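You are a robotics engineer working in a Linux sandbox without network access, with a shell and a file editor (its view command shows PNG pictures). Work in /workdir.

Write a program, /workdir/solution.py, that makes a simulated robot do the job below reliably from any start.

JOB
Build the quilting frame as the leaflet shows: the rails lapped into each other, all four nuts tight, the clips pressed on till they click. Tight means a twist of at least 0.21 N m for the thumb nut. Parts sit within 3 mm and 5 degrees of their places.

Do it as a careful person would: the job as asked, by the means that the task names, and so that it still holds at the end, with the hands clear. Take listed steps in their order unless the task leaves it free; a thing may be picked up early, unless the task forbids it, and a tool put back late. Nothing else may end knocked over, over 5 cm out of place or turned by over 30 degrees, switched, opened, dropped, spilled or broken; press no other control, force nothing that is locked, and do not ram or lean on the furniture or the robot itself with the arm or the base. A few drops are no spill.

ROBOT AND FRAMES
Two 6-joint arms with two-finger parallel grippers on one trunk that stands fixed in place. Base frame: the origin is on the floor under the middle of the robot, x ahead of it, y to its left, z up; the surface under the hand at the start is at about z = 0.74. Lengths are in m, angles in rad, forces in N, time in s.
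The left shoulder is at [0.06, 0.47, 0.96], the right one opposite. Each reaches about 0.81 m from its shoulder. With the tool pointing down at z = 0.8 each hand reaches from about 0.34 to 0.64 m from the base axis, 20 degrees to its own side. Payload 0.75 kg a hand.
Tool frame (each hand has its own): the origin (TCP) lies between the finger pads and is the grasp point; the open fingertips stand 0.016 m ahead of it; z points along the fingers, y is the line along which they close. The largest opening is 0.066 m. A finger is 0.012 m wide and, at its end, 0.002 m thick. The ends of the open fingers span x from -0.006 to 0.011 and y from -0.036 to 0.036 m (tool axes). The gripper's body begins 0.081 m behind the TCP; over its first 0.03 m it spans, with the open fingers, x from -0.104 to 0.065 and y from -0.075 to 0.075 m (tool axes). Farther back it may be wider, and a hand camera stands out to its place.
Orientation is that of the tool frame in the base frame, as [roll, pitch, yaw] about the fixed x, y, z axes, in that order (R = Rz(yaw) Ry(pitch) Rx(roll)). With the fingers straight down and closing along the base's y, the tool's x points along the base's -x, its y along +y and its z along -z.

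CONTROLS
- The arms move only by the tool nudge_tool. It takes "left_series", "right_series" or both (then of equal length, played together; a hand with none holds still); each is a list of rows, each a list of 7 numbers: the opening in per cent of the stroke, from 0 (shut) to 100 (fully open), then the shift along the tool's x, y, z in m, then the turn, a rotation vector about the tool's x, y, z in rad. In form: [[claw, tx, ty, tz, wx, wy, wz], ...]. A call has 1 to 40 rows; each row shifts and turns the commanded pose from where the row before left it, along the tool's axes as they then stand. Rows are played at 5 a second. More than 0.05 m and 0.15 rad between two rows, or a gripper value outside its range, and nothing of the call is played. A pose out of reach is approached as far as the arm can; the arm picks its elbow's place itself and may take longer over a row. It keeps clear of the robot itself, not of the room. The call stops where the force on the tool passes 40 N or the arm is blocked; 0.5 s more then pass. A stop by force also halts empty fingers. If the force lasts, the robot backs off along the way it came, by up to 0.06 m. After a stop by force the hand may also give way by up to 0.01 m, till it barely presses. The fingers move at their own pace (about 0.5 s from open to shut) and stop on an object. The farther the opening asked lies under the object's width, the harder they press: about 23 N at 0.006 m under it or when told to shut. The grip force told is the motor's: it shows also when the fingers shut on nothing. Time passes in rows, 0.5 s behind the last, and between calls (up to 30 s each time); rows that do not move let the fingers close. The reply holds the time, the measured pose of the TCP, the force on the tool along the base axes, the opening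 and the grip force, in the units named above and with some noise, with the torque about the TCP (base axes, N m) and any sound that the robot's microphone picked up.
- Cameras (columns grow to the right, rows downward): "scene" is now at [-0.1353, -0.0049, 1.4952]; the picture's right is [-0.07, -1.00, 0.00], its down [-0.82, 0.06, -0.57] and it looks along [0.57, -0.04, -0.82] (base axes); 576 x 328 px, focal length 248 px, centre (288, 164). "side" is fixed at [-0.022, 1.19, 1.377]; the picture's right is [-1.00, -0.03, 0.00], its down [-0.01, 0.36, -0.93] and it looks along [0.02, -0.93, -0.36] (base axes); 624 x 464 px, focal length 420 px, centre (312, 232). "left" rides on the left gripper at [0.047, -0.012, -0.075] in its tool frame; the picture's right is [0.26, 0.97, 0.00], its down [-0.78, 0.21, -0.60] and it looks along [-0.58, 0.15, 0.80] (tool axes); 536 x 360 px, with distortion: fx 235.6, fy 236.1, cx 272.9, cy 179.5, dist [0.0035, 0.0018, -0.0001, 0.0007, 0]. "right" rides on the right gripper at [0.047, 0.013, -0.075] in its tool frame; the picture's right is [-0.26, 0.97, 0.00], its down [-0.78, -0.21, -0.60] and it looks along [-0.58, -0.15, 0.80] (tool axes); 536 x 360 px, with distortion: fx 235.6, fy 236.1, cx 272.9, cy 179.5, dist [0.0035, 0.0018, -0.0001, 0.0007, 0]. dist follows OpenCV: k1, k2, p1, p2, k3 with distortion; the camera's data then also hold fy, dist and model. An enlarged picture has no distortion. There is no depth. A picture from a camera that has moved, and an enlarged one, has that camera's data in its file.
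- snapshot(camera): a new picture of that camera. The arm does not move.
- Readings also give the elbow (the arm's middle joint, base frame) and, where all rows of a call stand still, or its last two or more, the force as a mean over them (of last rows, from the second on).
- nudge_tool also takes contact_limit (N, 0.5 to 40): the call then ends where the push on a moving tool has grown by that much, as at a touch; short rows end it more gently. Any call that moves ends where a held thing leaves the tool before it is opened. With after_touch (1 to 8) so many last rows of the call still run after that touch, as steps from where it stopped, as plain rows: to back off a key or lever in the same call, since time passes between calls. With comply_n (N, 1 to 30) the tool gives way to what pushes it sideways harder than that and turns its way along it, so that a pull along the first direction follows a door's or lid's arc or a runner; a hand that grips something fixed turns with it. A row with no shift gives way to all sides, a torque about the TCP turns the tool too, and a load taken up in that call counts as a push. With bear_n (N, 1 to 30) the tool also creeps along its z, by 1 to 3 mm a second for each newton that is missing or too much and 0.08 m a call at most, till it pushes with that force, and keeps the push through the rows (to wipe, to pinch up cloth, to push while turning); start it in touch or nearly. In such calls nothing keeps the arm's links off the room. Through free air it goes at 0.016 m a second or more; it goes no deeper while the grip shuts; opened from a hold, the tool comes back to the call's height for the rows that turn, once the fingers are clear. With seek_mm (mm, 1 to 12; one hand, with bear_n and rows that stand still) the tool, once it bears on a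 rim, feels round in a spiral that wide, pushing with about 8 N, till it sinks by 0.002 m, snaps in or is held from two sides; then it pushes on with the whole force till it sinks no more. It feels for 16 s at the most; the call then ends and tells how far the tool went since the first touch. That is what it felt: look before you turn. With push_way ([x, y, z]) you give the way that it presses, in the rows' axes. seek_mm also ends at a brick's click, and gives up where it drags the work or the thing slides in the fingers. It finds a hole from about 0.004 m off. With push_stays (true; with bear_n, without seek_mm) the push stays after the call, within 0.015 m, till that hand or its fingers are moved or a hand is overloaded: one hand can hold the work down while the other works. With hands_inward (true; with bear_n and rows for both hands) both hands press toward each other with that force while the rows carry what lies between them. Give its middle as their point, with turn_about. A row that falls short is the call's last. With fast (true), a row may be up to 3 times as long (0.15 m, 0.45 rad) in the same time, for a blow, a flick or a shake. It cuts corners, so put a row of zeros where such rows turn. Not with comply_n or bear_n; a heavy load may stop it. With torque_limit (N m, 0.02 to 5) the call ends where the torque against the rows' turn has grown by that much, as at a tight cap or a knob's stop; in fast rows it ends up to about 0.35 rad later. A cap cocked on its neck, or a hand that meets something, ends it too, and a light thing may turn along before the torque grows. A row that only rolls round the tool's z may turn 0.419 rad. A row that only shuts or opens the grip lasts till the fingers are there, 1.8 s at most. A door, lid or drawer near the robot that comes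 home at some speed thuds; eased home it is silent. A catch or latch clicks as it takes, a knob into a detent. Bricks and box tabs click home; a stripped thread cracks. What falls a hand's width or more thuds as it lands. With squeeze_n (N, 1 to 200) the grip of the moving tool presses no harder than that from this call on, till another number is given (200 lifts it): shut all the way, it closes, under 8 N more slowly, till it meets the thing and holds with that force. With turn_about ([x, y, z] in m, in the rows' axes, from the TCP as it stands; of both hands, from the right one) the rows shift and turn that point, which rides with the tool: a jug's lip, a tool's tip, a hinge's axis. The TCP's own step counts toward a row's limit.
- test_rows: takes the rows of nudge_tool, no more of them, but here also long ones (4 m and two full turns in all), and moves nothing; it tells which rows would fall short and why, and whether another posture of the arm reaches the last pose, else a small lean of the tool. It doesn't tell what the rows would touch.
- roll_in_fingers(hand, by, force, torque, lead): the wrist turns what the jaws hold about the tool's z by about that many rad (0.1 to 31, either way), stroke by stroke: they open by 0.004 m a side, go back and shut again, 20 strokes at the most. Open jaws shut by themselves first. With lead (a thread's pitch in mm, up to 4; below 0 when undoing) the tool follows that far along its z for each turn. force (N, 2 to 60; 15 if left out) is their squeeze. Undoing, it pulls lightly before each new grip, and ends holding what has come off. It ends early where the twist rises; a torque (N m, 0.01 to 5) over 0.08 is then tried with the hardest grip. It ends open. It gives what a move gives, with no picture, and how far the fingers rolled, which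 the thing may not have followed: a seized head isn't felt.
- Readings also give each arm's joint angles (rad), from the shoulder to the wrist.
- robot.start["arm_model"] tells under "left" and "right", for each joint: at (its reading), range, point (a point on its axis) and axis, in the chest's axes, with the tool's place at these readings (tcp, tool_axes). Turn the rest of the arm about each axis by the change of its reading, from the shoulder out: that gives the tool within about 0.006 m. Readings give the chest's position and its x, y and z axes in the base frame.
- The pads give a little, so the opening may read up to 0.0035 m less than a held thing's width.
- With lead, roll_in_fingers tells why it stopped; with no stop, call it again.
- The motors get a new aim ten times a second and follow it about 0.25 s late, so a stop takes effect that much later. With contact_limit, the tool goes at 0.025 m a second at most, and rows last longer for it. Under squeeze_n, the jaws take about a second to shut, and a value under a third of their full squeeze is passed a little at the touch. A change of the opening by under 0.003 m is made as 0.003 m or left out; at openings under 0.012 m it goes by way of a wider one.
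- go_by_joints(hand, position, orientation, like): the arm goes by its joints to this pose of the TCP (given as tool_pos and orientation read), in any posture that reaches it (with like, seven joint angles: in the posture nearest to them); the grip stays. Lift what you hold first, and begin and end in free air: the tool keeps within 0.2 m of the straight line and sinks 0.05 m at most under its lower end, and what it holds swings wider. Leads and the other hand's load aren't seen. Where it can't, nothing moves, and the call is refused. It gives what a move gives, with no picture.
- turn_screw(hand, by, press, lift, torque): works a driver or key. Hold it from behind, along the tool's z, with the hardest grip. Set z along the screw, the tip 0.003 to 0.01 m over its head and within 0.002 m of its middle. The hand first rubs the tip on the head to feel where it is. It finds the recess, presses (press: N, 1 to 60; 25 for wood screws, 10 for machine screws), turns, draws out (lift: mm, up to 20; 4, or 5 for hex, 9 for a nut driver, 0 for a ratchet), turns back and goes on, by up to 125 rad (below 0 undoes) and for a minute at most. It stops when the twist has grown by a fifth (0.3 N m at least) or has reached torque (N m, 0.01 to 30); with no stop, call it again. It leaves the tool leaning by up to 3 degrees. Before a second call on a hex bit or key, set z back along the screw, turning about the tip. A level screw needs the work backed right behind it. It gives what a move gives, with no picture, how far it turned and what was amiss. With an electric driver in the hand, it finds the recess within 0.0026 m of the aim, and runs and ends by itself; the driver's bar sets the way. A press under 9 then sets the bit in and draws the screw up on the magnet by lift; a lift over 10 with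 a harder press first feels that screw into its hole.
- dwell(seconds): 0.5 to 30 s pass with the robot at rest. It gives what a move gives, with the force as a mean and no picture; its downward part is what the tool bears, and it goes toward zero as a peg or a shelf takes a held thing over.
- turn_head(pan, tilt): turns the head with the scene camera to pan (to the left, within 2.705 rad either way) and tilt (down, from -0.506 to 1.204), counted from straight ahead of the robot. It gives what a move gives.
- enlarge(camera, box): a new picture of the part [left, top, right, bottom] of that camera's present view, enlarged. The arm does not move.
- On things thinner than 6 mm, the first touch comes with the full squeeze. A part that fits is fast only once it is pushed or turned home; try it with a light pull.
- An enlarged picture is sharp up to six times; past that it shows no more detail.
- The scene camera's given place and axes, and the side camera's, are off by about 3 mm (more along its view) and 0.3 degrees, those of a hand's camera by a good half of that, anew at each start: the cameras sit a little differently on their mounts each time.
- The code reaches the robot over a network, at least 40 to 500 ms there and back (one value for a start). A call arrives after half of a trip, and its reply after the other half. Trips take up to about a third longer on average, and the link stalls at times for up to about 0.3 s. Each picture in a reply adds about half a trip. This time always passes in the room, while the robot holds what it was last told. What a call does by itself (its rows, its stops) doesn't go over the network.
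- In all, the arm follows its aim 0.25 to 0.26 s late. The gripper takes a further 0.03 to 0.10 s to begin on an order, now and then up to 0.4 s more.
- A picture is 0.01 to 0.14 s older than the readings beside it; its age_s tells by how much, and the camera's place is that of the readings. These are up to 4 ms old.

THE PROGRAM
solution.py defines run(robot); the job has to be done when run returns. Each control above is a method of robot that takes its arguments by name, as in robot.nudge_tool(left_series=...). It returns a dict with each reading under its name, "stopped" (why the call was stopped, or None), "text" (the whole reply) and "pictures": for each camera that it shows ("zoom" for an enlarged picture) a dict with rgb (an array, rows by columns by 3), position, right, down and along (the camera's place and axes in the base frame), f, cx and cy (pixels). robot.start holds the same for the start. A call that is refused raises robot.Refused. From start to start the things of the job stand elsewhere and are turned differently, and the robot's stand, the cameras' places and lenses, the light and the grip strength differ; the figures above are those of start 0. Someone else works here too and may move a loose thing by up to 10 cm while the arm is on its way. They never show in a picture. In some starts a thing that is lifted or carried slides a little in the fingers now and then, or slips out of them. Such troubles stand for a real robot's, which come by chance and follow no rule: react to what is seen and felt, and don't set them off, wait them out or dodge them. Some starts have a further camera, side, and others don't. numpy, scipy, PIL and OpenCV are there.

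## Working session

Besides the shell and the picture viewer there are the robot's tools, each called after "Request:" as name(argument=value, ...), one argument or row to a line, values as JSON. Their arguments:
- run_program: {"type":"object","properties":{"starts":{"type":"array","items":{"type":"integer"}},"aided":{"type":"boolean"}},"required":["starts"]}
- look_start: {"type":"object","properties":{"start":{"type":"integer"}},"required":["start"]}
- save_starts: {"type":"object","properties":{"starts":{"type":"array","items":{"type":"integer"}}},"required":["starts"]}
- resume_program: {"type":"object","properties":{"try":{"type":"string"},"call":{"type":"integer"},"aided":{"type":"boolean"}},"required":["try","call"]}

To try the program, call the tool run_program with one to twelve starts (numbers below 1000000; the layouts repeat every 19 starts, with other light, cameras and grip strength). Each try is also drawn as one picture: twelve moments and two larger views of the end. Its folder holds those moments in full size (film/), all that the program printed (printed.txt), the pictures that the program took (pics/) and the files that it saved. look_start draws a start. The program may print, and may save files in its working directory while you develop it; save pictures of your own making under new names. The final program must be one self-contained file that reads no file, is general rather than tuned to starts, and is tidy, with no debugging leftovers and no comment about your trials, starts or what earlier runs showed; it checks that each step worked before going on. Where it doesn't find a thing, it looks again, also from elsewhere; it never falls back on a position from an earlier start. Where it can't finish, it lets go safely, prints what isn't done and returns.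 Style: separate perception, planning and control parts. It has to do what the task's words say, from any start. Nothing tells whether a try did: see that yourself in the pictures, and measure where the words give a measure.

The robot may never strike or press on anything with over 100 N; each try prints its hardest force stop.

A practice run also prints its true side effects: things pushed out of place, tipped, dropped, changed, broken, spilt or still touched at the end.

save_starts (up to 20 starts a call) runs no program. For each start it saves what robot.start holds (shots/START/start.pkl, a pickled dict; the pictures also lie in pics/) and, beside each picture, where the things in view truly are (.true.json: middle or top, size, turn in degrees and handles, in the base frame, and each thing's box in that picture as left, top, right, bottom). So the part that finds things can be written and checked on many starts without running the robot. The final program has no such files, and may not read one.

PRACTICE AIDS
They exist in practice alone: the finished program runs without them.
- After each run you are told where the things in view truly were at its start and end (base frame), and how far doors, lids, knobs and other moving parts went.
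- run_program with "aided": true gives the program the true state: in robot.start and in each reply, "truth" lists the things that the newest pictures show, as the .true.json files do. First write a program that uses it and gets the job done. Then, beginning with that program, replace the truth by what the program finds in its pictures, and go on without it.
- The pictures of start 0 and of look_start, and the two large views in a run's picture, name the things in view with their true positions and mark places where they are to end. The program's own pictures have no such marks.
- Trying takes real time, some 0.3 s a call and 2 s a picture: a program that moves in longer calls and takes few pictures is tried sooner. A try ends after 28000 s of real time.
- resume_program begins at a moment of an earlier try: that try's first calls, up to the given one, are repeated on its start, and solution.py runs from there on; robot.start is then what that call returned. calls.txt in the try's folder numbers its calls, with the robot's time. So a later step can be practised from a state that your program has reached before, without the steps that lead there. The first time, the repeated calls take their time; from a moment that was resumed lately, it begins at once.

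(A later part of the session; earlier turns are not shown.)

```bash
cd /workdir && cat src/50_plan.py dev/tracer.py tools/ed.py
```

```text
# ======================================================================================
# Planning
# ======================================================================================

class Seat:
    """A part's place on the base.

    Its gates are the heights above it at which the part has to fit over something; put on loosely, it stays `rise` above it.
    It is pressed on with up to `push` newtons.
    """

    def __init__(self, kind, at, gates, yaw=0, rise=0, push=0):
        self.kind, self.place = kind, pose(np.multiply(at, MM), rotation(Z * yaw * DEG))
        self.gates, self.entry, self.rise = np.multiply(gates, MM), gates[0] * MM, rise * MM
        self.push, self.body, self.clicked, self.done = push, None, False, False


def leaflet():
    """The seats, step by step."""
    return [[Seat(LEG, (x, y, 20), (94, 76)) for x, y in CORNERS],
            [Seat(LONG_RAIL, (0, y, 80), (34, 16)) for y in (-75, 75)],
            [Seat(SHORT_RAIL, (x, 0, 80), (26, 8), 90, push=9) for x in (-110, 110)],
            [Seat(WASHER, (x, y, 96), (18,)) for x, y in CORNERS],
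            [Seat(NUT, (x, y, 101), (13,), rise=7.5) for x, y in CORNERS],
            [Seat(CLIP, (x, y, 82), (14,), yaw, 3, 30) for x, y, yaw in ((0, 75, 0), (0, -75, 0), (110, 0, 90), (-110, 0, 90))]]


def grip_pose(point, depth, tilt, facing=0):
    """The tool's pose with a point so deep inside its pads' lowest edge, leaning with the camera underneath."""
    axes = rotation(Z * facing) @ rotation(Y * (np.pi - tilt))
    on_pads = [2.5 * MM + max(0, 5 * MM - depth) * np.clip(tilt / (25 * DEG), -1, 1), 0, 0.016 - depth]
    return pose(point - axes @ on_pads, axes)


class Grips:
    """The ways to hold a kind of thing. A spot is its x, its z and its depth in the pads, in mm, and a cost."""

    TILTS = np.array([-25, -12, 0, 10, 20, 28, 35, 41, 46, 51, 56]) * DEG

    def __init__(self, width, spots):
        self.width, self.opening = width * MM, (width + 14) * MM
        self.poses = np.array([grip_pose(np.array([x, 0, z]) * MM, depth * MM, tilt)
                               for x, z, depth, _ in spots for tilt in self.TILTS])
        self.costs = np.array([spot[3] + 0.8 * tilt ** 2 for spot in spots for tilt in self.TILTS])


GRIPS = {LEG: Grips(24, [(0, 53, 7, 0)]),
         LONG_RAIL: Grips(24, [(x, 9.5, 6.5, (x / 50) ** 2) for x in (-50, -25, 0, 25, 50)]),
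         SHORT_RAIL: Grips(24, [(x, 9.5, 6.5, (x / 36) ** 2) for x in (-36, -18, 0, 18, 36)]),
         WASHER: Grips(23, [(0, 2.5, 4, 0), (0, 3, 2, 0.5)]),
         NUT: Grips(28, [(0, 10.5, 4.5, 0)]),
         CLIP: Grips(31, [(0, 11, 6, 0)]),
         BASE: Grips(8, [(0, 55, 14, 0)])}


def hand_cloud(opening):
    """Points on the hand, and the room that each should have."""
    sections = np.array([[(-2, 0, 16), (7.5, 0, 16), (7.5, 3.5, 16), (-2, 3.5, 16)],
                         [(-25, 6, -46), (27, 6, -46), (24, 30, -46), (-20, 30, -46)]]) * MM
    finger = np.vstack([sections[0] + share * (sections[1] - sections[0]) for share in (0, 0.1, 0.25, 0.42, 0.6, 0.8, 1)])
    points = on_fingers(finger, opening)
    for block in Hand.HOUSING:
        lines = [np.linspace(a, b, 2 + int((b - a) / step)) for a, b, step in zip(block.low, block.high, (0.022, 0.022, 1))]
        points.append(np.stack(np.meshgrid(*lines), -1).reshape(-1, 3))
    points = np.vstack(points)
    return points, np.interp(-points[:, 2], [-0.016, 0.07], [0.004, 0.014])


def room(points, things, within=0.02):
    """How far each point is from the nearest of some things, as far as that lies within a bound."""
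    free = np.full(points.shape[:-1], within)
    for thing in things:
        T = thing.pose()
        solids = thing.kind.solids if thing.kind not in KIT else [thing.kind.hull]
        low, high = thing.kind.bounds(T)
        near = points[..., 2] < high[2] + within
        near[near] = np.all((points[near, :2] > low[:2] - within) & (points[near, :2] < high[:2] + within), axis=-1)
        if near.any():
            local = apply(inverse(T), points[near])
            free[near] = np.min([free[near], *(solid.distance(local) for solid in solids)], axis=0)
    return free


def apply_all(poses, points):
    return points @ np.swapaxes(poses[..., :3, :3], -1, -2) + poses[..., None, :3, 3]


class Planner:
    """Chooses hands, grips, places and paths. The lower a cost, the better; an infinite one can't be done."""

    CLEAR_HEIGHT = 0.88
    APPROACH = 0.085

    def __init__(self, scene, hands):
        self.scene, self.hands, self.failures = scene, hands, []

    def strain(self, hand, tools):
        """The cost of postures in which the arm moves inexactly."""
        kinematics = hand.kinematics
        q = kinematics.solve(tools)
        elbow, wrist = q[..., 2] - kinematics.lean, q[..., 4]
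        cost = ((1 - elbow).clip(0) / 0.38) ** 3 + ((0.6 - wrist).clip(0) / 0.3) ** 2 + 0.03 * q[..., 5] ** 2
        return np.where((kinematics.slack(q) > 0.05) & (elbow > 0.4), cost, np.inf), q

    def crowding(self, tools, opening, body):
        """The cost of coming near the table or other things than the body that is handled."""
        cloud, wanted = hand_cloud(opening)
        points = apply_all(tools, cloud)
        raised = points + Z * np.interp(wanted, [0.004, 0.008], [0.003, 0])[:, None]    # fingertips may skim a top
        free = np.minimum(room(raised, [thing for thing in self.scene.things() if thing is not body]), raised[..., 2] - TABLE)
        lack = (1 - free / wanted).max(axis=-1).clip(0)
        return np.where((wanted - free).max(axis=-1) < 0.011, 5 * lack ** 2, np.inf)

    def handling(self, hand, tools, body, rise, thorough=True):
        """The cost of taking or leaving a body with the tool at these poses, with the ways in and out."""
        cost, q = self.strain(hand, tools)
        able = np.isfinite(cost)
        if not thorough or not able.any():
            return cost
        tools, q, worst = tools[able], q[able], cost[able]
        behind = [tools @ pose(-Z * self.APPROACH * share) for share in (0.4, 1)]
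        for other, weight in zip([pose(Z * rise) @ tools, *behind], (1, 0.5, 0.3)):
            strain, posture = self.strain(hand, other)
            worst = np.maximum(worst, np.where(np.abs(posture - q).max(axis=-1) < 1, weight * strain, np.inf))
        worst += np.max([self.crowding(T, GRIPS[body.kind].opening, body) for T in (tools, behind[0])], axis=0)
        for T in self.failures:
            same_place = np.linalg.norm(tools[:, :3, 3] - T[:3, 3], axis=1) < 0.025
            worst += same_place * np.exp(2 * (np.sum(tools[:, :3, :3] * T[:3, :3], axis=(1, 2)) - 3))
        cost[able] = worst
        return cost

    def holds(self, body, places, rise, thorough=True):
        """For each place, hand and grip the least cost of handling the body there, and the symmetry that gives it."""
        tools = (places[..., None, :, :] @ body.kind.symmetries)[..., None, :, :] @ GRIPS[body.kind].poses
        costs = np.stack([self.handling(hand, tools, body, rise, thorough) for hand in self.hands], -3)
        return costs.min(axis=-2) + GRIPS[body.kind].costs / 2, costs.argmin(axis=-2)

    def best_hold(self, body):
        """The hand and the tool's pose, in a body's axes, with which it is best reached where it is."""
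        costs, symmetries = self.holds(body, body.pose(), 0.05)
        hand, grip = best = np.unravel_index(np.argmin(costs), costs.shape)
        if costs[best] == np.inf:
            raise Trouble(f"the {body.kind.name} is out of reach")
        return self.hands[hand], body.kind.symmetries[symmetries[best]] @ GRIPS[body.kind].poses[grip]

    def stations(self, body):
        """Free places on which a body stands firmly, and their costs."""
        kind, base, rails = body.kind, self.scene.base.pose(), self.scene.mounted(LONG_RAIL, SHORT_RAIL)
        steps = np.arange(-20, 21)
        spots = apply(base, np.stack(np.meshgrid(steps * STUDS[0, 0] / 4, steps * STUDS[0, 1] / 3, 0), -1).reshape(-1, 3))
        spots = spots[self.scene.on_table(spots, 0.04) & (spots[:, 0] < 0.62) & (np.abs(spots[:, 1]) < 0.33)]
        yaws = heading(base[:3, 0]) + np.arange(0, 1 if kind.round else 180, 15) * DEG
        places = np.array([pose(spot, rotation(Z * yaw)) for spot in spots for yaw in yaws])
        foot = np.unique(kind.cloud(0.003 + kind.extent[0] / 40) * [1, 1, 0], axis=0)
        sole = np.min([solid.distance(foot + Z * MM) for solid in kind.solids], axis=0) < 0.1 * MM
        quarters = np.all(foot[:, None, :2] * np.sign(CORNERS) > 0.12 * kind.extent[:2], axis=2)
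        points = apply_all(places, foot)
        places[:, 2, 3] = self.scene.levels(points, rails, 0.008).max(axis=1)
        borne = sole & (self.scene.levels(points, rails, -0.003) > places[:, 2, 3:] - 2 * MM)
        things = [thing for thing in self.scene.things() if thing is not body]
        free = room(apply_all(places, foot + Z * 0.02), things).min(axis=1)
        good = (borne @ quarters).all(axis=1) & (free > 0.008) & self.scene.on_table(points, -0.03).all(axis=1)
        return places[good], (2.5 + 30 * (0.02 - free) + 1 - borne.sum(axis=1) / sole.sum())[good]

    def route(self, body, seat, direct=False):
        """The cheapest way of a loose body to a seat, if need be by stations, where hand and grip may change.

        Gives its cost and its first stage: the hand, the tool's pose in the body's axes, and the station if any.
        """
        start, symmetries = self.holds(body, body.pose(), 0.04)
        end = self.holds(body, shifted(self.scene.base.pose() @ seat.place, Z * 0.004), seat.entry + 0.015)[0]
        onward, station = end, None
        if not direct and (start + end).min() > 3.5:
            onward, station = self.detour(body, start, end)
        hand, grip = best = np.unravel_index(np.argmin(start + onward), start.shape)
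        return (start + onward)[best], self.hands[hand], body.kind.symmetries[symmetries[best]] @ GRIPS[body.kind].poses[grip], station

    def ease(self, seat):
        return -min([self.route(body, seat, True)[0] for body in self.scene.loose(seat.kind)], default=0)

    def detour(self, body, start, end):
        """The costs onward from each first hold, and the first station; stations are checked only as they are chosen."""
        places, fees = self.stations(body)
        if not len(places):
            return end, None
        costs = np.concatenate([self.holds(body, places[k:k + 50], 0, False)[0] for k in range(0, len(places), 50)])
        checked = np.zeros(len(places), bool)
        while True:
            last = costs + (fees + (costs + end).min(axis=(1, 2)))[:, None, None]
            onward = np.minimum(end, last.min(axis=0))
            through = costs + (fees + (costs + onward).min(axis=(1, 2)))[:, None, None]
            if (start + end).min() <= (start + through).min():
                return end, None
            chosen = [np.argmin((start + through).min(axis=(1, 2)))]
            hold = np.unravel_index(np.argmin(costs[chosen[0]] + onward), end.shape)
            chosen += [np.argmin(last[:, hold[0], hold[1]])] * int(onward[hold] < end[hold])
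            if checked[chosen].all():
                return through[chosen[0]], places[chosen[0]]
            costs[chosen], checked[chosen] = self.holds(body, places[chosen], 0.04)[0], True

    def placing(self, hand, body, places, rise, fees=0):
        """The best of some places for a held body, turned as suits the arm."""
        poses = np.reshape(places, (-1, 1, 4, 4)) @ body.kind.symmetries
        tools = pose(Z * 0.004) @ poses @ inverse(body.local())
        costs = self.handling(hand, tools, body, rise) + np.reshape(fees, (-1, 1))
        if not np.isfinite(costs).any():
            raise Trouble(f"the {body.kind.name} can't be put down as it is held")
        return poses[np.unravel_index(np.argmin(costs), costs.shape)]

    def stroke(self, nut):
        """The hand and the tool's poses, in a nut's axes, for the best clockwise stroke."""
        grips, best = GRIPS[NUT], (-np.inf, None, None)
        spins = np.array([pose(axes=rotation(-Z * angle * DEG)) for angle in np.arange(0, 360, 7.5)])
        for hand, (grip, fee) in itertools.product(self.hands, zip(grips.poses, grips.costs)):
            tools = nut.pose() @ spins @ grip
            costs, q = self.handling(hand, tools, nut, 0.01), hand.kinematics.solve(tools)
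            costs[np.abs(q - np.roll(q, 1, 0)).max(axis=1) > 0.5] = np.inf
            for begin, count in itertools.product(np.flatnonzero(np.isfinite(costs)), (5, 7, 9, 13, 17, 25)):
                arc = (begin + np.arange(count)) % len(spins)
                best = max(best, (1.5 * np.log(count) - costs[arc].max() - fee, hand, spins[arc] @ grip), key=first)
        if best[1] is None:
            raise Trouble("no hand can turn the nut")
        return best[1:]

    def remoteness(self, places):
        """The cost of building with the base at these poses: small parts come from the right, rails from the left."""
        def stretch(hand, points, lean=0.0):
            return ((np.linalg.norm((points - hand.kinematics.shoulder)[..., :2], axis=-1) - lean - 0.49).clip(0) / 0.055) ** 3

        studs = apply_all(places, STUDS)
        middles, ways = (studs + np.roll(studs, 1, -2)) / 2, unit(studs - np.roll(studs, 1, -2))
        (left_clip, left_rail), (right_clip, right_rail) = [
            [np.minimum(stretch(hand, middles + lean * ways), stretch(hand, middles - lean * ways)) for lean in (0.11, 0.15)]
            for hand in self.hands]
        return np.sum(2 * stretch(self.hands[1], studs, 0.14) + np.minimum(right_clip, left_clip + 4)
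                      + np.minimum(left_rail, right_rail + 2), axis=-1)

    def work_place(self, first_heading):
        """A place within better reach to which the base can be slid, turned but little from how it first stood; or None."""
        T = self.scene.base.pose()
        grid = np.meshgrid(np.arange(-0.2, 0.04, 0.008), np.arange(-0.1, 0.1, 0.008), np.arange(-24, 25, 3) * DEG)
        steps = np.vstack([np.zeros(3), np.stack(grid, -1).reshape(-1, 3)])

        def slid(share, chosen):
            places = np.tile(T, (len(chosen), 1, 1))
            places[:, :3, :3] = Rotation.from_rotvec(share * steps[chosen] * Z).as_matrix() @ T[:3, :3]
            places[:, :2, 3] += share * steps[chosen, :2]
            return places

        ends = slid(1, np.arange(len(steps)))
        overhang = (max(self.scene.table[0, 0] + 0.015, 0.255) - apply_all(ends, STUDS)[..., 0]).clip(0)
        turn = wrap(heading(T[:3, 0]) + steps[:, 2] - first_heading)
        costs = self.remoteness(ends) + np.sum((overhang / 0.018) ** 3, axis=1) + 8 * np.linalg.norm(steps * [1, 1, 0.2], axis=1)
        for clip in self.scene.loose(CLIP):     # the fingers' rack needs room beside it
            rack = apply(clip.pose(), np.linspace(-0.075 * Y, 0.075 * Y, 7))
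            gaps = np.linalg.norm((apply_all(ends, STUDS)[:, :, None] - rack)[..., :2], axis=-1).min(axis=(1, 2))
            costs += ((0.055 - gaps).clip(0) / 0.01) ** 2
        better = np.flatnonzero((costs < costs[0] - 3) & (np.abs(turn) < 23 * DEG))
        things = self.scene.trays + self.scene.loose() + [self.scene.easel, self.scene.platform]
        rim = np.unique(BASE.cloud(0.02) * [1, 1, 0], axis=0)
        rim = rim[(np.abs(rim[:, :2]) > BASE.extent[:2] / 2 - MM).any(axis=1)] + Z * 0.004
        present = room(apply(T, rim), things).min()
        for share in np.linspace(1, 0.1, 10):
            free = room(apply_all(slid(share, better), rim), things).min(axis=1)
            better = better[free > min(0.01, present - 2 * MM + 0.02 * share)]
        return ends[better[np.argmin(costs[better])]] if len(better) else None

    def stud_holds(self, goal):
        """For each hand the tool's pose, in the base's axes, at one of the two nearest studs."""
        base, grips = self.scene.base, GRIPS[BASE]
        near = sorted(STUDS * [1, 1, 0], key=lambda stud: apply(base.pose(), stud)[0])[:2]
        near.sort(key=lambda stud: -apply(base.pose(), stud)[1])
        chosen = []
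        for hand, stud, other in zip(self.hands, near, near[::-1]):
            holds = pose(stud) @ NUT.symmetries[:, None] @ grips.poses
            costs = 2 * grips.costs + sum(self.handling(hand, T @ holds, base, 0.07) + self.crowding(T @ holds, 0.05, None)
                                          for T in (base.pose(), goal))
            inward = (apply_all(holds, hand_cloud(0.05)[0]) - stud) @ unit(other - stud)
            costs[inward.max(axis=-1) > size(other - stud) / 2 - 0.008] = np.inf
            if not np.isfinite(costs).any():
                raise Trouble("the base's studs can't be gripped")
            chosen.append(holds[np.unravel_index(np.argmin(costs), costs.shape)])
        return chosen

    def lookout(self, hand):
        """The pose in which an idle hand waits, with its camera on the work."""
        side = np.sign(hand.kinematics.shoulder[1])
        return grip_pose(np.array([0.43, 0.55 * side, 1.0]), 0, 55 * DEG, -83 * DEG * side)

    def vantages(self, hand, target, distance):
        """Poses of the tool from which its camera sees a point, each from another side."""
        outward, found = heading(target - hand.kinematics.shoulder), []
        for facing, tilt in np.array([(0, -10), (40, 10), (-40, 0), (0, 20), (70, -20), (-70, -20)]) * DEG:
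            T = grip_pose(target, 0, tilt, outward + facing)
            T = shifted(T, target - apply(T @ hand.mount, Z * distance))
            if self.strain(hand, T)[0] < 1:
                found.append(T)
        return found

    def path(self, hand, start, goal, load=None):
        """Postures from start to goal, with the shoulder raised as far as hand and load need to clear everything."""
        cloud = hand_cloud(0.066)[0]
        cloud = cloud if load is None else np.vstack([cloud, apply(load.local(), load.kind.cloud(0.03))])
        shares = np.linspace(0, 1, 25)
        postures, lifts = start + shares[:, None] * (goal - start), np.zeros(len(shares))
        for k, q in enumerate(postures):
            while lifts[k] < 0.7:
                points = apply(hand.kinematics.forward(q - lifts[k] * np.eye(6)[1]), cloud)
                easel = room(points, [self.scene.easel] if self.scene.easel else [], 0.03).min()
                if points[:, 2].min() > self.CLEAR_HEIGHT and easel > 0.02:
                    break
                lifts[k] += 0.02
        postures[:, 1] -= ndimage.uniform_filter1d(ndimage.maximum_filter1d(lifts, 5), 5)
        postures = np.vstack([start, postures, goal])
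        lengths = np.append(0, np.cumsum(np.linalg.norm(np.diff(postures, axis=0) * [1, 1.2, 0.7, 0.45, 0.45, 0.45], axis=1)))
        eased = (1 - np.cos(np.linspace(0, np.pi, 4 + int(lengths[-1] / 0.05))[1:])) / 2
        return np.transpose([np.interp(eased * lengths[-1], lengths, joint) for joint in postures.T])
"""dev harness: text trace, overlays, checkpoints for resume"""
import os,sys,json,glob,resource
from dbg import *
from core import *
import core
np.set_printoptions(precision=1,suppress=True,linewidth=250)
class Tap(Spy):
    n=0; t=0; last=None
    def __getattr__(s,name):
        f=getattr(s._r,name)
        def g(**kw):
            r=f(**kw); s.n+=1; s.truth=r.get('truth') or s.truth; s.t=r.get('time_s',s.t)
            if name in('nudge_tool','roll_in_fingers'):
                s.last=r; e=[l for l in extra(r) if l.strip() and 'so far' not in l]; h='left' if 'left_series' in kw or kw.get('hand')=='left' else 'right'
                CALLS.write(f"{s.n} {s.t:.0f} {h[0]} rows{len(kw.get(h+'_series',[]))} { {k:v for k,v in kw.items() if 'series' not in k} or ''} p{r[h+'_tool_pos']} F{r[h+'_force']} T{r[h+'_torque']} w{r[h+'_grip_width']} g{r[h+'_gripper_force']} {e or ''}\n"); CALLS.flush()
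                if e: say('!',[l[:75] for l in e],r[h+'_force'])
            return r
        return g
D=[0]; R=None; B=None
def say(*a): LOG.write(f'{R.n:4d} {R.t:4.0f} '+' '*D[0]+' '.join(str(x) for x in a)+'\n'); LOG.flush()
def nm(x):
    if isinstance(x,Body): return x.kind.name+str(x.index[0]//6)
    if isinstance(x,Seat): return f'{x.kind.name}@{(x.place[:2,3]*1000).round()}'
    if isinstance(x,Hand): return x.name
    if isinstance(x,(float,np.floating)): return '%.4g'%x
    if isinstance(x,(bool,np.bool_,str,int)): return str(x)
    return ''
def spy(cls,name,after=None,before=True):
    f=getattr(cls,name,None)
    if f is None: return
    def g(s,*a,**k):
        if before: say(name,*map(nm,a),before(s,*a) if callable(before) else '')
        D[0]+=1
        try: r=f(s,*a,**k)
        except Trouble as e:
            if not hasattr(e,'told'): e.told=1; say('TROUBLE',e)
            raise
        finally: D[0]-=1
        if after: say(name+':',after(s,r,*a))
        return r
    setattr(cls,name,g)
def truth(b):
    l=[t for t in R.truth or [] if KINDS.get(t['name']) is b.kind]
    if not l: return ''
    t=min(l,key=lambda t:size(t['centre']-b.middle()))
    return '' if size(t['centre']-b.middle())>.03 else f"true-belief {(apply(true_pose(t),b.kind.middle)-b.middle())*1000} z{t['foot_top_z'][0]} tilt{t['tilt']} yaw{t['yaw']}"
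def brief(sh): return ' '.join('%s%d'%(b.kind.name[:2],min(9,x*10)) for b,x in sh.items())
RES=[]
def resid(view):
    e=LAST.get('edges')
    if e is None or e.outline.view is not view: return
    o=e.outline; e2=Edges(o); e2.scan(8); r,st=e2.nearest(0*e2.noise,np.full(len(e2.noise),3.0))
    for k,b in enumerate(o.owners):
        m=(o.owner==k)
        if isinstance(b,Body) and m.any() and e.agree[m].mean()>.55:
            g=np.linalg.norm(e2.rows[m,7*k:7*k+3],axis=1)
            RES.append((R.n,view.owner.name,b.kind.name,np.column_stack([o.local[m,0]*1e3,o.local[m,2],r[m]/g*1e3,1e3/g,st[m],o.bore[m]]).astype(np.float32)))
def keep(view): resid(view); cv2.imwrite(f'ov/{R.n:04d}.jpg',overlay(view,1)[...,::-1])
def swell(b):
    e=LAST.get('edges')
    if e is None or b not in e.outline.owners: return ''
    k=e.outline.owners.index(b); m=(e.outline.owner==k)&e.agree&~e.outline.bore
    return 's%.2f'%np.mean((e.nearest(0*e.noise,2*e.noise)[0]/np.linalg.norm(e.rows[:,7*k:7*k+3],axis=1).clip(1e-9))[m]*1e3) if m.any() else ''
def hook():
    tilt=lambda T:int(round(np.arctan2(-T[2,0],-T[2,2])/DEG))
    for n in 'survey look_round draw_base_near set_down mount recover tighten hunt press_home reseat wiggle tumble'.split(): spy(Builder,n)
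    spy(Builder,'approach',None,lambda s,b,h:f'{s.arm.name} tilt {tilt(h)} at {b.middle()*1000} up {b.pose()[:3,2]*57}')
    spy(Builder,'pick',lambda s,r,b,h:f'in hand {difference(b.local()@pose(b.kind.middle),inverse(h)@pose(b.kind.middle))*[1e3,1e3,1e3,57,57,57]}',False)
    of=Builder.offsets; seen=[0]
    def offsets(s,b,p):
        r=of(s,b,p)
        if seen[0]!=R.n: seen[0]=R.n; say('offsets',(r*1000).ravel(),'F',s.arm.reply[s.arm.name+'_force'] if s.arm else '')
        return r
    Builder.offsets=offsets
    spy(Builder,'inspect',lambda s,r,b,*a:f'{r*1e3:.1f} {truth(b)}',False); spy(Builder,'twist',lambda s,r,b,arc:f'{r:.2f} {TW} arc {len(arc)} z {b.local()[2,3]*1e3-101:.1f} {truth(b)} {TW.clear() or ""}',False)
    TW=[]; tw=Arm.twist; Arm.twist=lambda s,p:(TW.append(round(float(tw(s,p)),2)),tw(s,p))[1]
    spy(Arm,'press',lambda s,r,*a:f'{r} F {s.reply[s.name+"_force"]}',False)
    spy(Arm,'settle',lambda s,r,*a:'%.2f'%(r*1e3),False)
    spy(Scene,'survey',lambda s,r,*a:f'known {len(s.known())} base {s.base.middle()*1000} {heading(s.base.pose()[:3,0])/DEG:.1f} fallen {[nm(b) for b in s.known() if b.pose()[2,2]<.8]}',False)
    tr=Scene.track
    def track(s,view,watched):
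        P=[b.local()@pose(b.kind.middle) for b in watched]; r=tr(s,view,watched); keep(view)
        say('look',brief(r),*[f'| {nm(b)} {difference(b.local()@pose(b.kind.middle),p)*[1e3,1e3,1e3,57,57,57]} {swell(b)}' for b,p in zip(watched,P)]); return r
    Scene.track=track; ft=Scene.fit
    def fit(s,view,bodies=None):
        P=B.held and B.held.local(); r=ft(s,view,bodies)
        if sys._getframe(1).f_code.co_name not in('track','confirm','survey'): keep(view); say('fit',view.owner.name,brief(r),difference(B.held.local(),P)*[1e3,1e3,1e3,57,57,57] if B.held in r else '')
        return r
    Scene.fit=fit
    for n in('fill','tighten'):
        if not hasattr(Builder,n): continue
        def cp(s,*a,f=getattr(Builder,n),n=n):
            open(f'cp/{R.n}.pkl','wb').write(dumps(s)); say('==',n,*map(nm,a)); r=f(s,*a)
            b=getattr(a[0],'body',None)
            return r
        setattr(Builder,n,cp)
def main(body=None,resume=None):
    def run(robot):
        global R,B,LOG,CALLS
        for d in('ov','cp'): os.makedirs(d,exist_ok=True)
        R=Tap(robot); LOG=open('trace.txt','w'); CALLS=open('moves.txt','w'); hook()
        try:
            if resume:
                R.n=resume[1]; B=loads(open(f'/workdir/runs/{resume[0]}/cp/{resume[1]}.pkl','rb').read(),R)
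                new=leaflet()
                for a,b in zip(sum(new,[]),sum(B.steps,[])): a.body,a.done=b.body,b.done
                B.steps=new; B.troubles=(Trouble,robot.Refused)
            else: B=Builder(R)
            try: body(B,R) if body else (B.build(),print('BUILT'),say('BUILT'))
            except B.troubles as t: say('GIVE UP',t); B.give_up(t)
        except Exception: print(traceback.format_exc(limit=-3)); say(traceback.format_exc())
        open(f'cp/{R.n}.pkl','wb').write(dumps(B)); pickle.dump(RES,open('res.pkl','wb')); say('END cpu',int(time.process_time()),'rss',resource.getrusage(0).ru_maxrss//1000)
    return run
def sub(p,*pairs):
    import glob
    p=glob.glob(f'/workdir/src/{p}*')[0] if '/' not in p else p
    s=open(p).read()
    for a,b in zip(pairs[::2],pairs[1::2]):
        if '...<>...' in a:
            h,t=a.split('...<>...'); assert s.count(h)==1,(p,h,s.count(h)); i=s.index(h); j=s.index(t,i+len(h)) if t else len(s); s=s[:i]+b+s[j:]
        else:
            assert s.count(a)==1,(p,a,s.count(a)); s=s.replace(a,b)
    open(p,'w').write(s)
```

```bash
cd /workdir && grep -n "inspect: -" runs/029_start10/trace.txt | head; n=$(grep -n "inspect: -[34]" runs/029_start10/trace.txt | head -1 | cut -d: -f1); sed -n "$((n-32)),$((n+1))p" runs/029_start10/trace.txt | sed -E 's/(( [a-z]{2}[0-9])+)//' | cut -c1-170; cat dev/dbg.py | head -70; cat tmp/plan.py
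```

```text
228: 358  560  inspect: -0.1 true-belief [-3.3 -2.5  1.2] z0.82 tilt0 yaw179.0
395: 619  849  inspect: -0.3 true-belief [-2.8 -3.   1.2] z0.82 tilt0 yaw-1.0
426: 661  907  inspect: -4.0 
448: 695  947  inspect: -0.3 true-belief [-2.9 -2.4 -0.5] z0.836 tilt1 yaw-120.0
470: 724  981  inspect: -0.2 true-belief [-3.6 -2.9 -0.2] z0.836 tilt0 yaw-61.0
492: 755 1014  inspect: -0.2 true-belief [-3.5 -2.6 -0.4] z0.836 tilt1 yaw-63.0
904:1598 2523  inspect: -0.1 
 619  849   fit right 
 619  849  inspect: -0.3 true-belief [-2.8 -3.   1.2] z0.82 tilt0 yaw-1.0
 619  849 == fill washer@[110. -75.]
 622  865  approach washer18  right tilt 46 at [ 516.3 -324.4  757.3] up [-0.3  0.3 57. ]
 624  870   look | washer18 [-0.  -0.  -0.   0.   0.   0.1] s-0.09
 626  871   look | washer18 [-0.  0.  0.  0.  0. -0.] s-0.09
 628  872   look | washer18 [-0.   0.   0.   0.   0.  -0.1] s-0.09
 629  874   settle: 1.14
 631  876   settle: 0.76
 634  879  look | washer18 [ 0.1 -0.1  0.5 -0.7  2.9  0.4] s-0.50
 634  879 pick: in hand [ 0.2 -0.1 -0.1 -0.7  3.   0.4]
 634  879 mount washer@[110. -75.] 
 636  887  look | washer18 [-0.1 -0.1  0.3 -0.2  1.   0.1] s-0.26 | base0 [-0.  0.  0.  0.  0.  0.] s0.02
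 637  887  look
 637  887  offsets [-1.7  1.7 36.9] F [-4.6, -4.7, 0.7]
 639  889  look | washer18 [-0.2 -0.1  0.4 -0.   0.3  0. ] s-0.25
 641  889  fit scene 
 641  889  fit left [ 0.9  0.1 -1.8  0.2 -1.4 -0.1]
 646  894  settle: 0.66
 647  896  offsets [ 1.7 -0.6 17.5] F [-0.3, -1.0, 2.3]
 649  897  look | washer18 [-0.1 -0.   0.2 -0.   1.5  0. ] s-0.39
 651  897  fit scene 
 651  897  fit left [ 0. -0. -0.  0.  0. -0.]
 654  900  settle: 0.65
 655  902  offsets [ 1.3 -1.3 16. ] F [0.3, -0.9, 2.7]
 657  905  ! ['heard: thud'] [-1.5, -0.3, 0.6]
 661  907   fit right 
 661  907   fit scene 
 661  907   fit left 
 661  907   fit right 
 661  907   fit scene 
 661  907   fit left 
 661  907  inspect: -4.0 
 661  907 == fill washer@[110.  75.]
"""development hooks: overlays of every fit"""
import os
os.environ.setdefault('OPENBLAS_NUM_THREADS','1')
import core, cv2, numpy as np
np.set_printoptions(precision=2,suppress=True,linewidth=200)
LAST={}
_settle=core.Edges.settle
def settle(self,*a):
    r=_settle(self,*a); LAST['edges']=self; return r
core.Edges.settle=settle
def overlay(view,sc=1.5,gamma=.75):
    im=cv2.resize((255*(view.rgb/255)**gamma).astype(np.uint8),None,fx=sc,fy=sc,interpolation=cv2.INTER_CUBIC)
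    m=cv2.resize(view.free().astype(np.uint8),None,fx=sc,fy=sc); cs,_=cv2.findContours(1-m,cv2.RETR_LIST,cv2.CHAIN_APPROX_SIMPLE); cv2.drawContours(im,cs,-1,(0,128,255),1)
    e=LAST.get('edges')
    if e is not None and e.outline.view is view:
        for p,a in zip(view.project(e.outline.placed()[0]),e.agree): cv2.circle(im,tuple((((p+.5)*sc-.5)*4).round().astype(int)),5,(0,255,0) if a else (255,0,0),-1,cv2.LINE_AA,2)
    return im
def sheet(ims,cols,path):
    ims=list(ims); h=max(i.shape[0] for i in ims); w=max(i.shape[1] for i in ims)
    M=np.zeros((h*((len(ims)+cols-1)//cols),w*cols,3),np.uint8)
    for k,i in enumerate(ims): M[k//cols*h:k//cols*h+i.shape[0],k%cols*w:k%cols*w+i.shape[1]]=i
    cv2.imwrite(path,M[...,::-1])
KINDS={'frame base':core.BASE,'long rail':core.LONG_RAIL,'short rail':core.SHORT_RAIL,'turned leg':core.LEG,'washer':core.WASHER,'thumb nut':core.NUT,'quilt clip':core.CLIP}
def true_pose(t): return core.pose([*t['centre'][:2],t['centre'][2]-(.057 if 'base' in t['name'] else KINDS[t['name']].height/2)],core.rotation(core.Z*t['yaw']*core.DEG))

import pickle, traceback, time
class Spy:
    """logs every call and reply"""
    def __init__(s,robot): s._r=robot; s.start=robot.start; s.Refused=robot.Refused; s.log=[]; s.truth=robot.start.get('truth')
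    def __getattr__(s,name):
        f=getattr(s._r,name)
        def g(**kw):
            r=f(**kw); s.log.append((name,kw,r)); s.truth=r.get('truth') or s.truth; return r
        return g
NOTES=[]
def harness(main):
    def run(robot):
        spy=Spy(robot)
        try: main(spy)
        except Exception: print(traceback.format_exc(limit=-3))
        pickle.dump(dict(start=spy.start,log=spy.log,notes=NOTES),open('log.pkl','wb'))
    return run
def extra(r): return [l for l in r['text'].split('\n') if not l.startswith(('time_s','left_','right_','chest','head pan','left joints','right joints'))]

import io
def dumps(obj):
    class P(pickle.Pickler):
        def persistent_id(s,o):
            if isinstance(o,core.Kind): return next(k for k,v in vars(core).items() if v is o)
            if isinstance(o,Spy): return 'robot'
            if isinstance(o,type) and o.__name__=='Refused': return 'Trouble'
    f=io.BytesIO(); P(f).dump(obj); return f.getvalue()
def loads(b,robot=None):
    class U(pickle.Unpickler):
        def persistent_load(s,k): return robot if k=='robot' else getattr(core,k)
    return U(io.BytesIO(b)).load()
import sys,os; sys.path[:0]=['tmp']
from s import *
def scene(n):
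    f=glob.glob(f'runs/01[69]_start{n}/log.pkl')[0]; c=f'tmp/scene{n}.pkl'
    if not os.path.exists(c):
        S=load(f)[0]; st=pickle.load(open(f,'rb'))['start']; open(c,'wb').write(dumps((S,[Hand(S.belief,h,st) for h in('left','right')])))
    return loads(open(c,'rb').read())
tilt=lambda T:int(round(np.arctan2(-T[2,0],-T[2,2])/DEG))
if __name__=='__main__':
 for n in sys.argv[1:]:
    S,H=scene(n); P=Planner(S,H); t0=time.time(); out=f'{n}: {P.remoteness(S.base.pose()):.1f}'
    y0=heading(S.base.pose()[:3,0])
    for k in range(3):
        T=P.work_place(y0)
        if T is None: break
        d=difference(T,S.base.pose()); out+=f' drag {[tilt(h) for h in P.stud_holds(T)]} {d[:2]} turn {d[5]/DEG:.0f} -> {P.remoteness(T):.1f}'; S.base.put(T,doubt(1,1))
    print(out,'maxR %.2f'%np.linalg.norm((apply(S.base.pose(),STUDS)-H[1].kinematics.shoulder)[:,:2],axis=1).max()); out=''
    for step in leaflet():
        out+=' | '+step[0].kind.name[:2]
        for seat in sorted(step,key=lambda s:-min(P.route(b,s,True)[0] for b in S.loose(s.kind))):
            b=min(S.loose(seat.kind),key=lambda b:P.route(b,seat,True)[0]); out+=' '
            for k in range(4):
                c,h,hold,st=P.route(b,seat); out+=(f'{c:.1f}' if k==0 else '')+f'{h.name[0].upper()}{tilt(hold)}'
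                if c>5 and os.environ.get('V'):
                    print(b.kind.name,b.middle(),'seat',apply(S.base.pose(),seat.place[:3,3]),'yaw',heading((S.base.pose()@seat.place)[:3,0])/DEG)
                    for T,r in((b.pose(),.04),(shifted(S.base.pose()@seat.place,Z*.004),seat.entry+.015)):
                        for th in(0,1): print(th,P.holds(b,T,r,th)[0].reshape(2,-1,11).min(1).round(1).ravel())
                if st is None: break
                out+='(%.2f,%.2f,%d)'%(*st[:2,3],(st[2,3]-.7399)*1e3); b.put(st,doubt(1,1))
            b.put(S.base.pose()@seat.place,doubt(1,1),S.base)
            if seat.kind is NUT: h,arc=P.stroke(b); out+=f'~{h.name[0]}{tilt(arc[0])}x{len(arc)}'
    print('  ',out,'%.0fs'%(time.time()-t0),flush=True)
```

```bash
cd /workdir && python3 tools/gates.py 029 "short rail" | cut -c1-420; cat tools/gates.py; for s in 0 1 2 4 10 16; do grep -B3 "has left" runs/029_start$s/trace.txt | grep -E "mount|pick|approach|TROUBLE|set_down" | cut -c1-120; done
```

```text
start0  | 383: 43/44 24/24(4N) 26/22(19N) -3/-1(15N) | 464: 36/45 32/30(17N) 31/30(22N) 30/29(26N) 32/31(26N) 32/31(29N) 32/31(28N) 32/30(30N) 31/31(26N) | 606: 44/45 32/30(20N) 32/30(21N) 31/31(26N) 32/31(26N) 32/31(29N) 32/31(25N) 32/31(28N) 33/31(33N) | 748: 44/45 31/30(16N) 33/31(22N) 30/29(22N) 29/28(23N) 30/30(22N) 27/26(23N) 28/28(22N) 32/31(24N) | 887: 47/45 32/31(18N) 31/29(27N) 24/24(20N) 0/1(17N) =31.9 32/
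start1 
start10  | 319: 50/50 23/23 8/7(6N) 9/8(10N) 5/5 =-0.1 | 372: 47/48 22/22 12/13(17N) 8/8(9N) 8/9(9N) 8/8(10N) 6/7(5N) 6/7(4N) 8/9(12N) 8/9(8N) | 471: 46/47 22/22 8/8(11N) 7/8(5N) 12/13(21N) 9/9(16N) 11/11(14N) 10/10(21N) 7/7(8N) 8/9(10N) | 593: 44/44 22/21 11/12(16N) 2/2 =-0.3
start16 
start2  | 343: 40/42 20/20 13/11(8N) 13/12(12N) 10/9(12N) 6/6(7N) =9.3 1/8 2/4 =-0.1 | 435: 45/48 27/26(7N) 20/21 12/11(16N) 13/12(23N) 5/4(10N) =6.9 5/0 =0.0
start4  | 339: 46/46 24/24 12/14(8N) 7/7(5N) 7/8(5N) 8/10(4N) 8/9 8/10(6N) 9/10 9/9(4N) | 443: 49/48 22/23 12/15(9N) 6/7(5N) 9/10 6/8(5N) 8/9 7/8(5N) 8/8(4N) 7/8(6N) | 544: 48/47 22/23 13/14(9N) 8/10(6N) 8/8(5N) 7/8 7/8(4N) 8/9(6N) 8/9(5N) 8/9(6N) | 657: 47/47 23/23 12/14(8N) 7/8 8/9(8N) 5/6 =0.7 | 722: 46/46 20/20 7/7(4N) 8/7(8N) 8/7(4N) 8/8(8N) 7/6(4N) 9/8(9N) 5/4 =0.2
import sys,re,glob
kinds=sys.argv[2].split(',')
for d in sorted(glob.glob('/workdir/runs/'+sys.argv[1]+'*')):
    out=[];on=False
    for l in open(d+'/trace.txt'):
        m=re.search(r'mount (.*)@',l)
        if m: on=m[1] in kinds; out+=[' | '+l.split()[0]+':']*on
        m=re.search(r'offsets \[(.*?)\] F \[(.*)\]',l)
        if m and on:
            o=list(map(float,m[1].split())); f=float(m[2].split(',')[2]); out.append(' %s%s'%('/'.join('%.0f'%z for z in o[2::3]),'(%.0fN)'%f if f>3.5 else ''))
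        m=re.search(r'inspect: (\S+)',l)
        if m and on: out.append(' ='+m[1])
    print(d.split('_')[-1],''.join(out))
1191 2152  TROUBLE the thumb nut has left the fingers
 118  254 pick: in hand [-0.4 -0.  -0.6  0.3 -0.7 -0.1]
 118  254 mount leg@[110. -75.] 
 120  256  TROUBLE the leg has left the fingers
```

```bash
cd /workdir && grep -n -A16 "def survey(self, views" tmp/core_old.py; cat tools/off.py; cat build.py; cat tools/tr.sh; ls tmp | head -50; du -sh runs; df -h . | tail -1; free -m
```

```text
1040:    def survey(self, views):
1041-        """Checks the loose things against pictures from one place, and looks in them for the missing ones."""
1042-        fresh = self.easel is None
1043-        if fresh:
1044-            self.find_furniture(Overview(views))
1045-        for body, share in self.fit_all(views).items():
1046-            body.known = share > 0.55 or body.parent is not None
1047-        self.search(views, fallen=not fresh)
1048-
1049-    def search(self, views, fallen=True):
1050-        """Looks for the missing things in pictures from one place."""
1051-        overview = Overview(views)
1052-        overview.erase(~self.on_table(overview.ground, 0.005) | overview.cover(self.easel))
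1053-        for kind in [BASE, *KIT]:
1054-            missing = [body for body in [self.base, *self.parts] if body.kind is kind and not body.known]
1055-            if missing:
1056-                for body in self.known() * (kind is not BASE):
"""offline helpers: pictures by call number, checkpoints"""
import sys,json,glob; sys.path.insert(0,'/workdir/dev')
from dbg import *
from core import *
np.set_printoptions(precision=2,suppress=True,linewidth=200)
def pics(run):
    d=f'/workdir/runs/{run}'; calls=[l.split() for l in open(d+'/calls.txt')]
    fs=sorted(glob.glob(d+'/pics/*.json'),key=lambda f:int(f.split('/')[-1].split('_')[0]))
    fs=[f for f in fs if not f.split('/')[-1].startswith('000_')]
    cs=[int(c[0]) for c in calls if c[3] in('snapshot','enlarge')]
    assert len(fs)==len(cs),(len(fs),len(cs))
    return dict(zip(cs,fs))
def pic(f):
    p=json.load(open(f)); p['rgb']=cv2.imread(f[:-4]+'png')[...,::-1].copy(); return p
def cp(run,n): return loads(open(f'/workdir/runs/{run}/cp/{n}.pkl','rb').read())
def view(B,p,name):
    o=B.cameras.head if name=='scene' else B.cameras.hands[name]; o.read_picture(p); return View(p,o,list(B.cameras.hands.values()))
def ortho(v,T,xs,ys,z,res=0.1):
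    g=np.stack(np.meshgrid(np.arange(*xs,res),np.arange(*ys,res),[z]),-1)[:,:,0]*MM
    im=cv2.remap(v.rgb,v.project(apply(T,g)).astype(np.float32),None,cv2.INTER_CUBIC)
    for x in range(int(xs[0]),int(xs[1])): c=int((x-xs[0])/res); im[:14 if x%5==0 else 6,c]=255; x%5==0 and cv2.putText(im,str(x),(c-8,26),0,.35,(255,255,255))
    for y in range(int(ys[0]),int(ys[1])): im[int((y-ys[0])/res),:14 if y%5==0 else 6]=255
    return im
import glob,sys
src=''.join(open(f).read() for f in sorted(glob.glob('/workdir/src/*.py')))
open('/workdir/dev/core.py','w').write(src)
if 'final' in sys.argv: open('/workdir/solution.py','w').write(src.rstrip()+'\n')
#!/bin/bash
# short trace of the newest run (or $1)
d=$(ls -d /workdir/runs/${1}* | tail -1); echo $d; grep -v " look \| fit \|settle" $d/trace.txt | cut -c1-${W:-150}
006_start0.fit
006_start0.png
006_start19.fit
006_start19.png
a.png
b.png
ba.py
ba2.py
c2.py
cal.py
cm.py
col.py
core_old.py
e.py
fing.py
fit0.py
fr.py
j.py
j2.py
j3.py
lay.py
m.py
o0
o1
o2
p.py
plan.py
r.py
s.py
scene0.pkl
scene1.pkl
scene10.pkl
scene12.pkl
scene14.pkl
scene15.pkl
scene16.pkl
scene17.pkl
scene2.pkl
scene3.pkl
scene4.pkl
scene6.pkl
scene7.pkl
scene8.pkl
t.py
t1.py
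1.9G	runs
/dev/vda        252G  3.4G   78G   5% /
               total        used        free      shared  buff/cache   available
Mem:            3984         298        3762          13          96        3686
Swap:              0           0           0
```

```bash
cd /workdir && cp -r src tmp/src_before_righting 2>/dev/null; grep -c "def upright" src/20_shapes.py; grep -c "def first_stage" src/50_plan.py; grep -c "def reconsider" src/42_world.py; grep -c "def wiggle" src/70_build.py; ls -la src
```

```text
0
0
0
0
total 120
drwxr-xr-x  2 agent agent  4096 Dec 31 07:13 .
drwxr-xr-x 10 agent agent  4096 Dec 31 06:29 ..
-rw-r--r--  1 agent agent  2758 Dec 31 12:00 00_head.py
-rw-r--r--  1 agent agent  2687 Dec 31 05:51 10_kin.py
-rw-r--r--  1 agent agent 10359 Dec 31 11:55 20_shapes.py
-rw-r--r--  1 agent agent 11520 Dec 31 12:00 30_belief.py
-rw-r--r--  1 agent agent 11673 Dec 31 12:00 35_fit.py
-rw-r--r--  1 agent agent  7485 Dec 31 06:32 38_overview.py
-rw-r--r--  1 agent agent  1971 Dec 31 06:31 40_scene.py
-rw-r--r--  1 agent agent  7959 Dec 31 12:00 42_world.py
-rw-r--r--  1 agent agent 18945 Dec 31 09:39 50_plan.py
-rw-r--r--  1 agent agent  6077 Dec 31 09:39 60_arm.py
-rw-r--r--  1 agent agent 19124 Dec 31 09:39 70_build.py
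```

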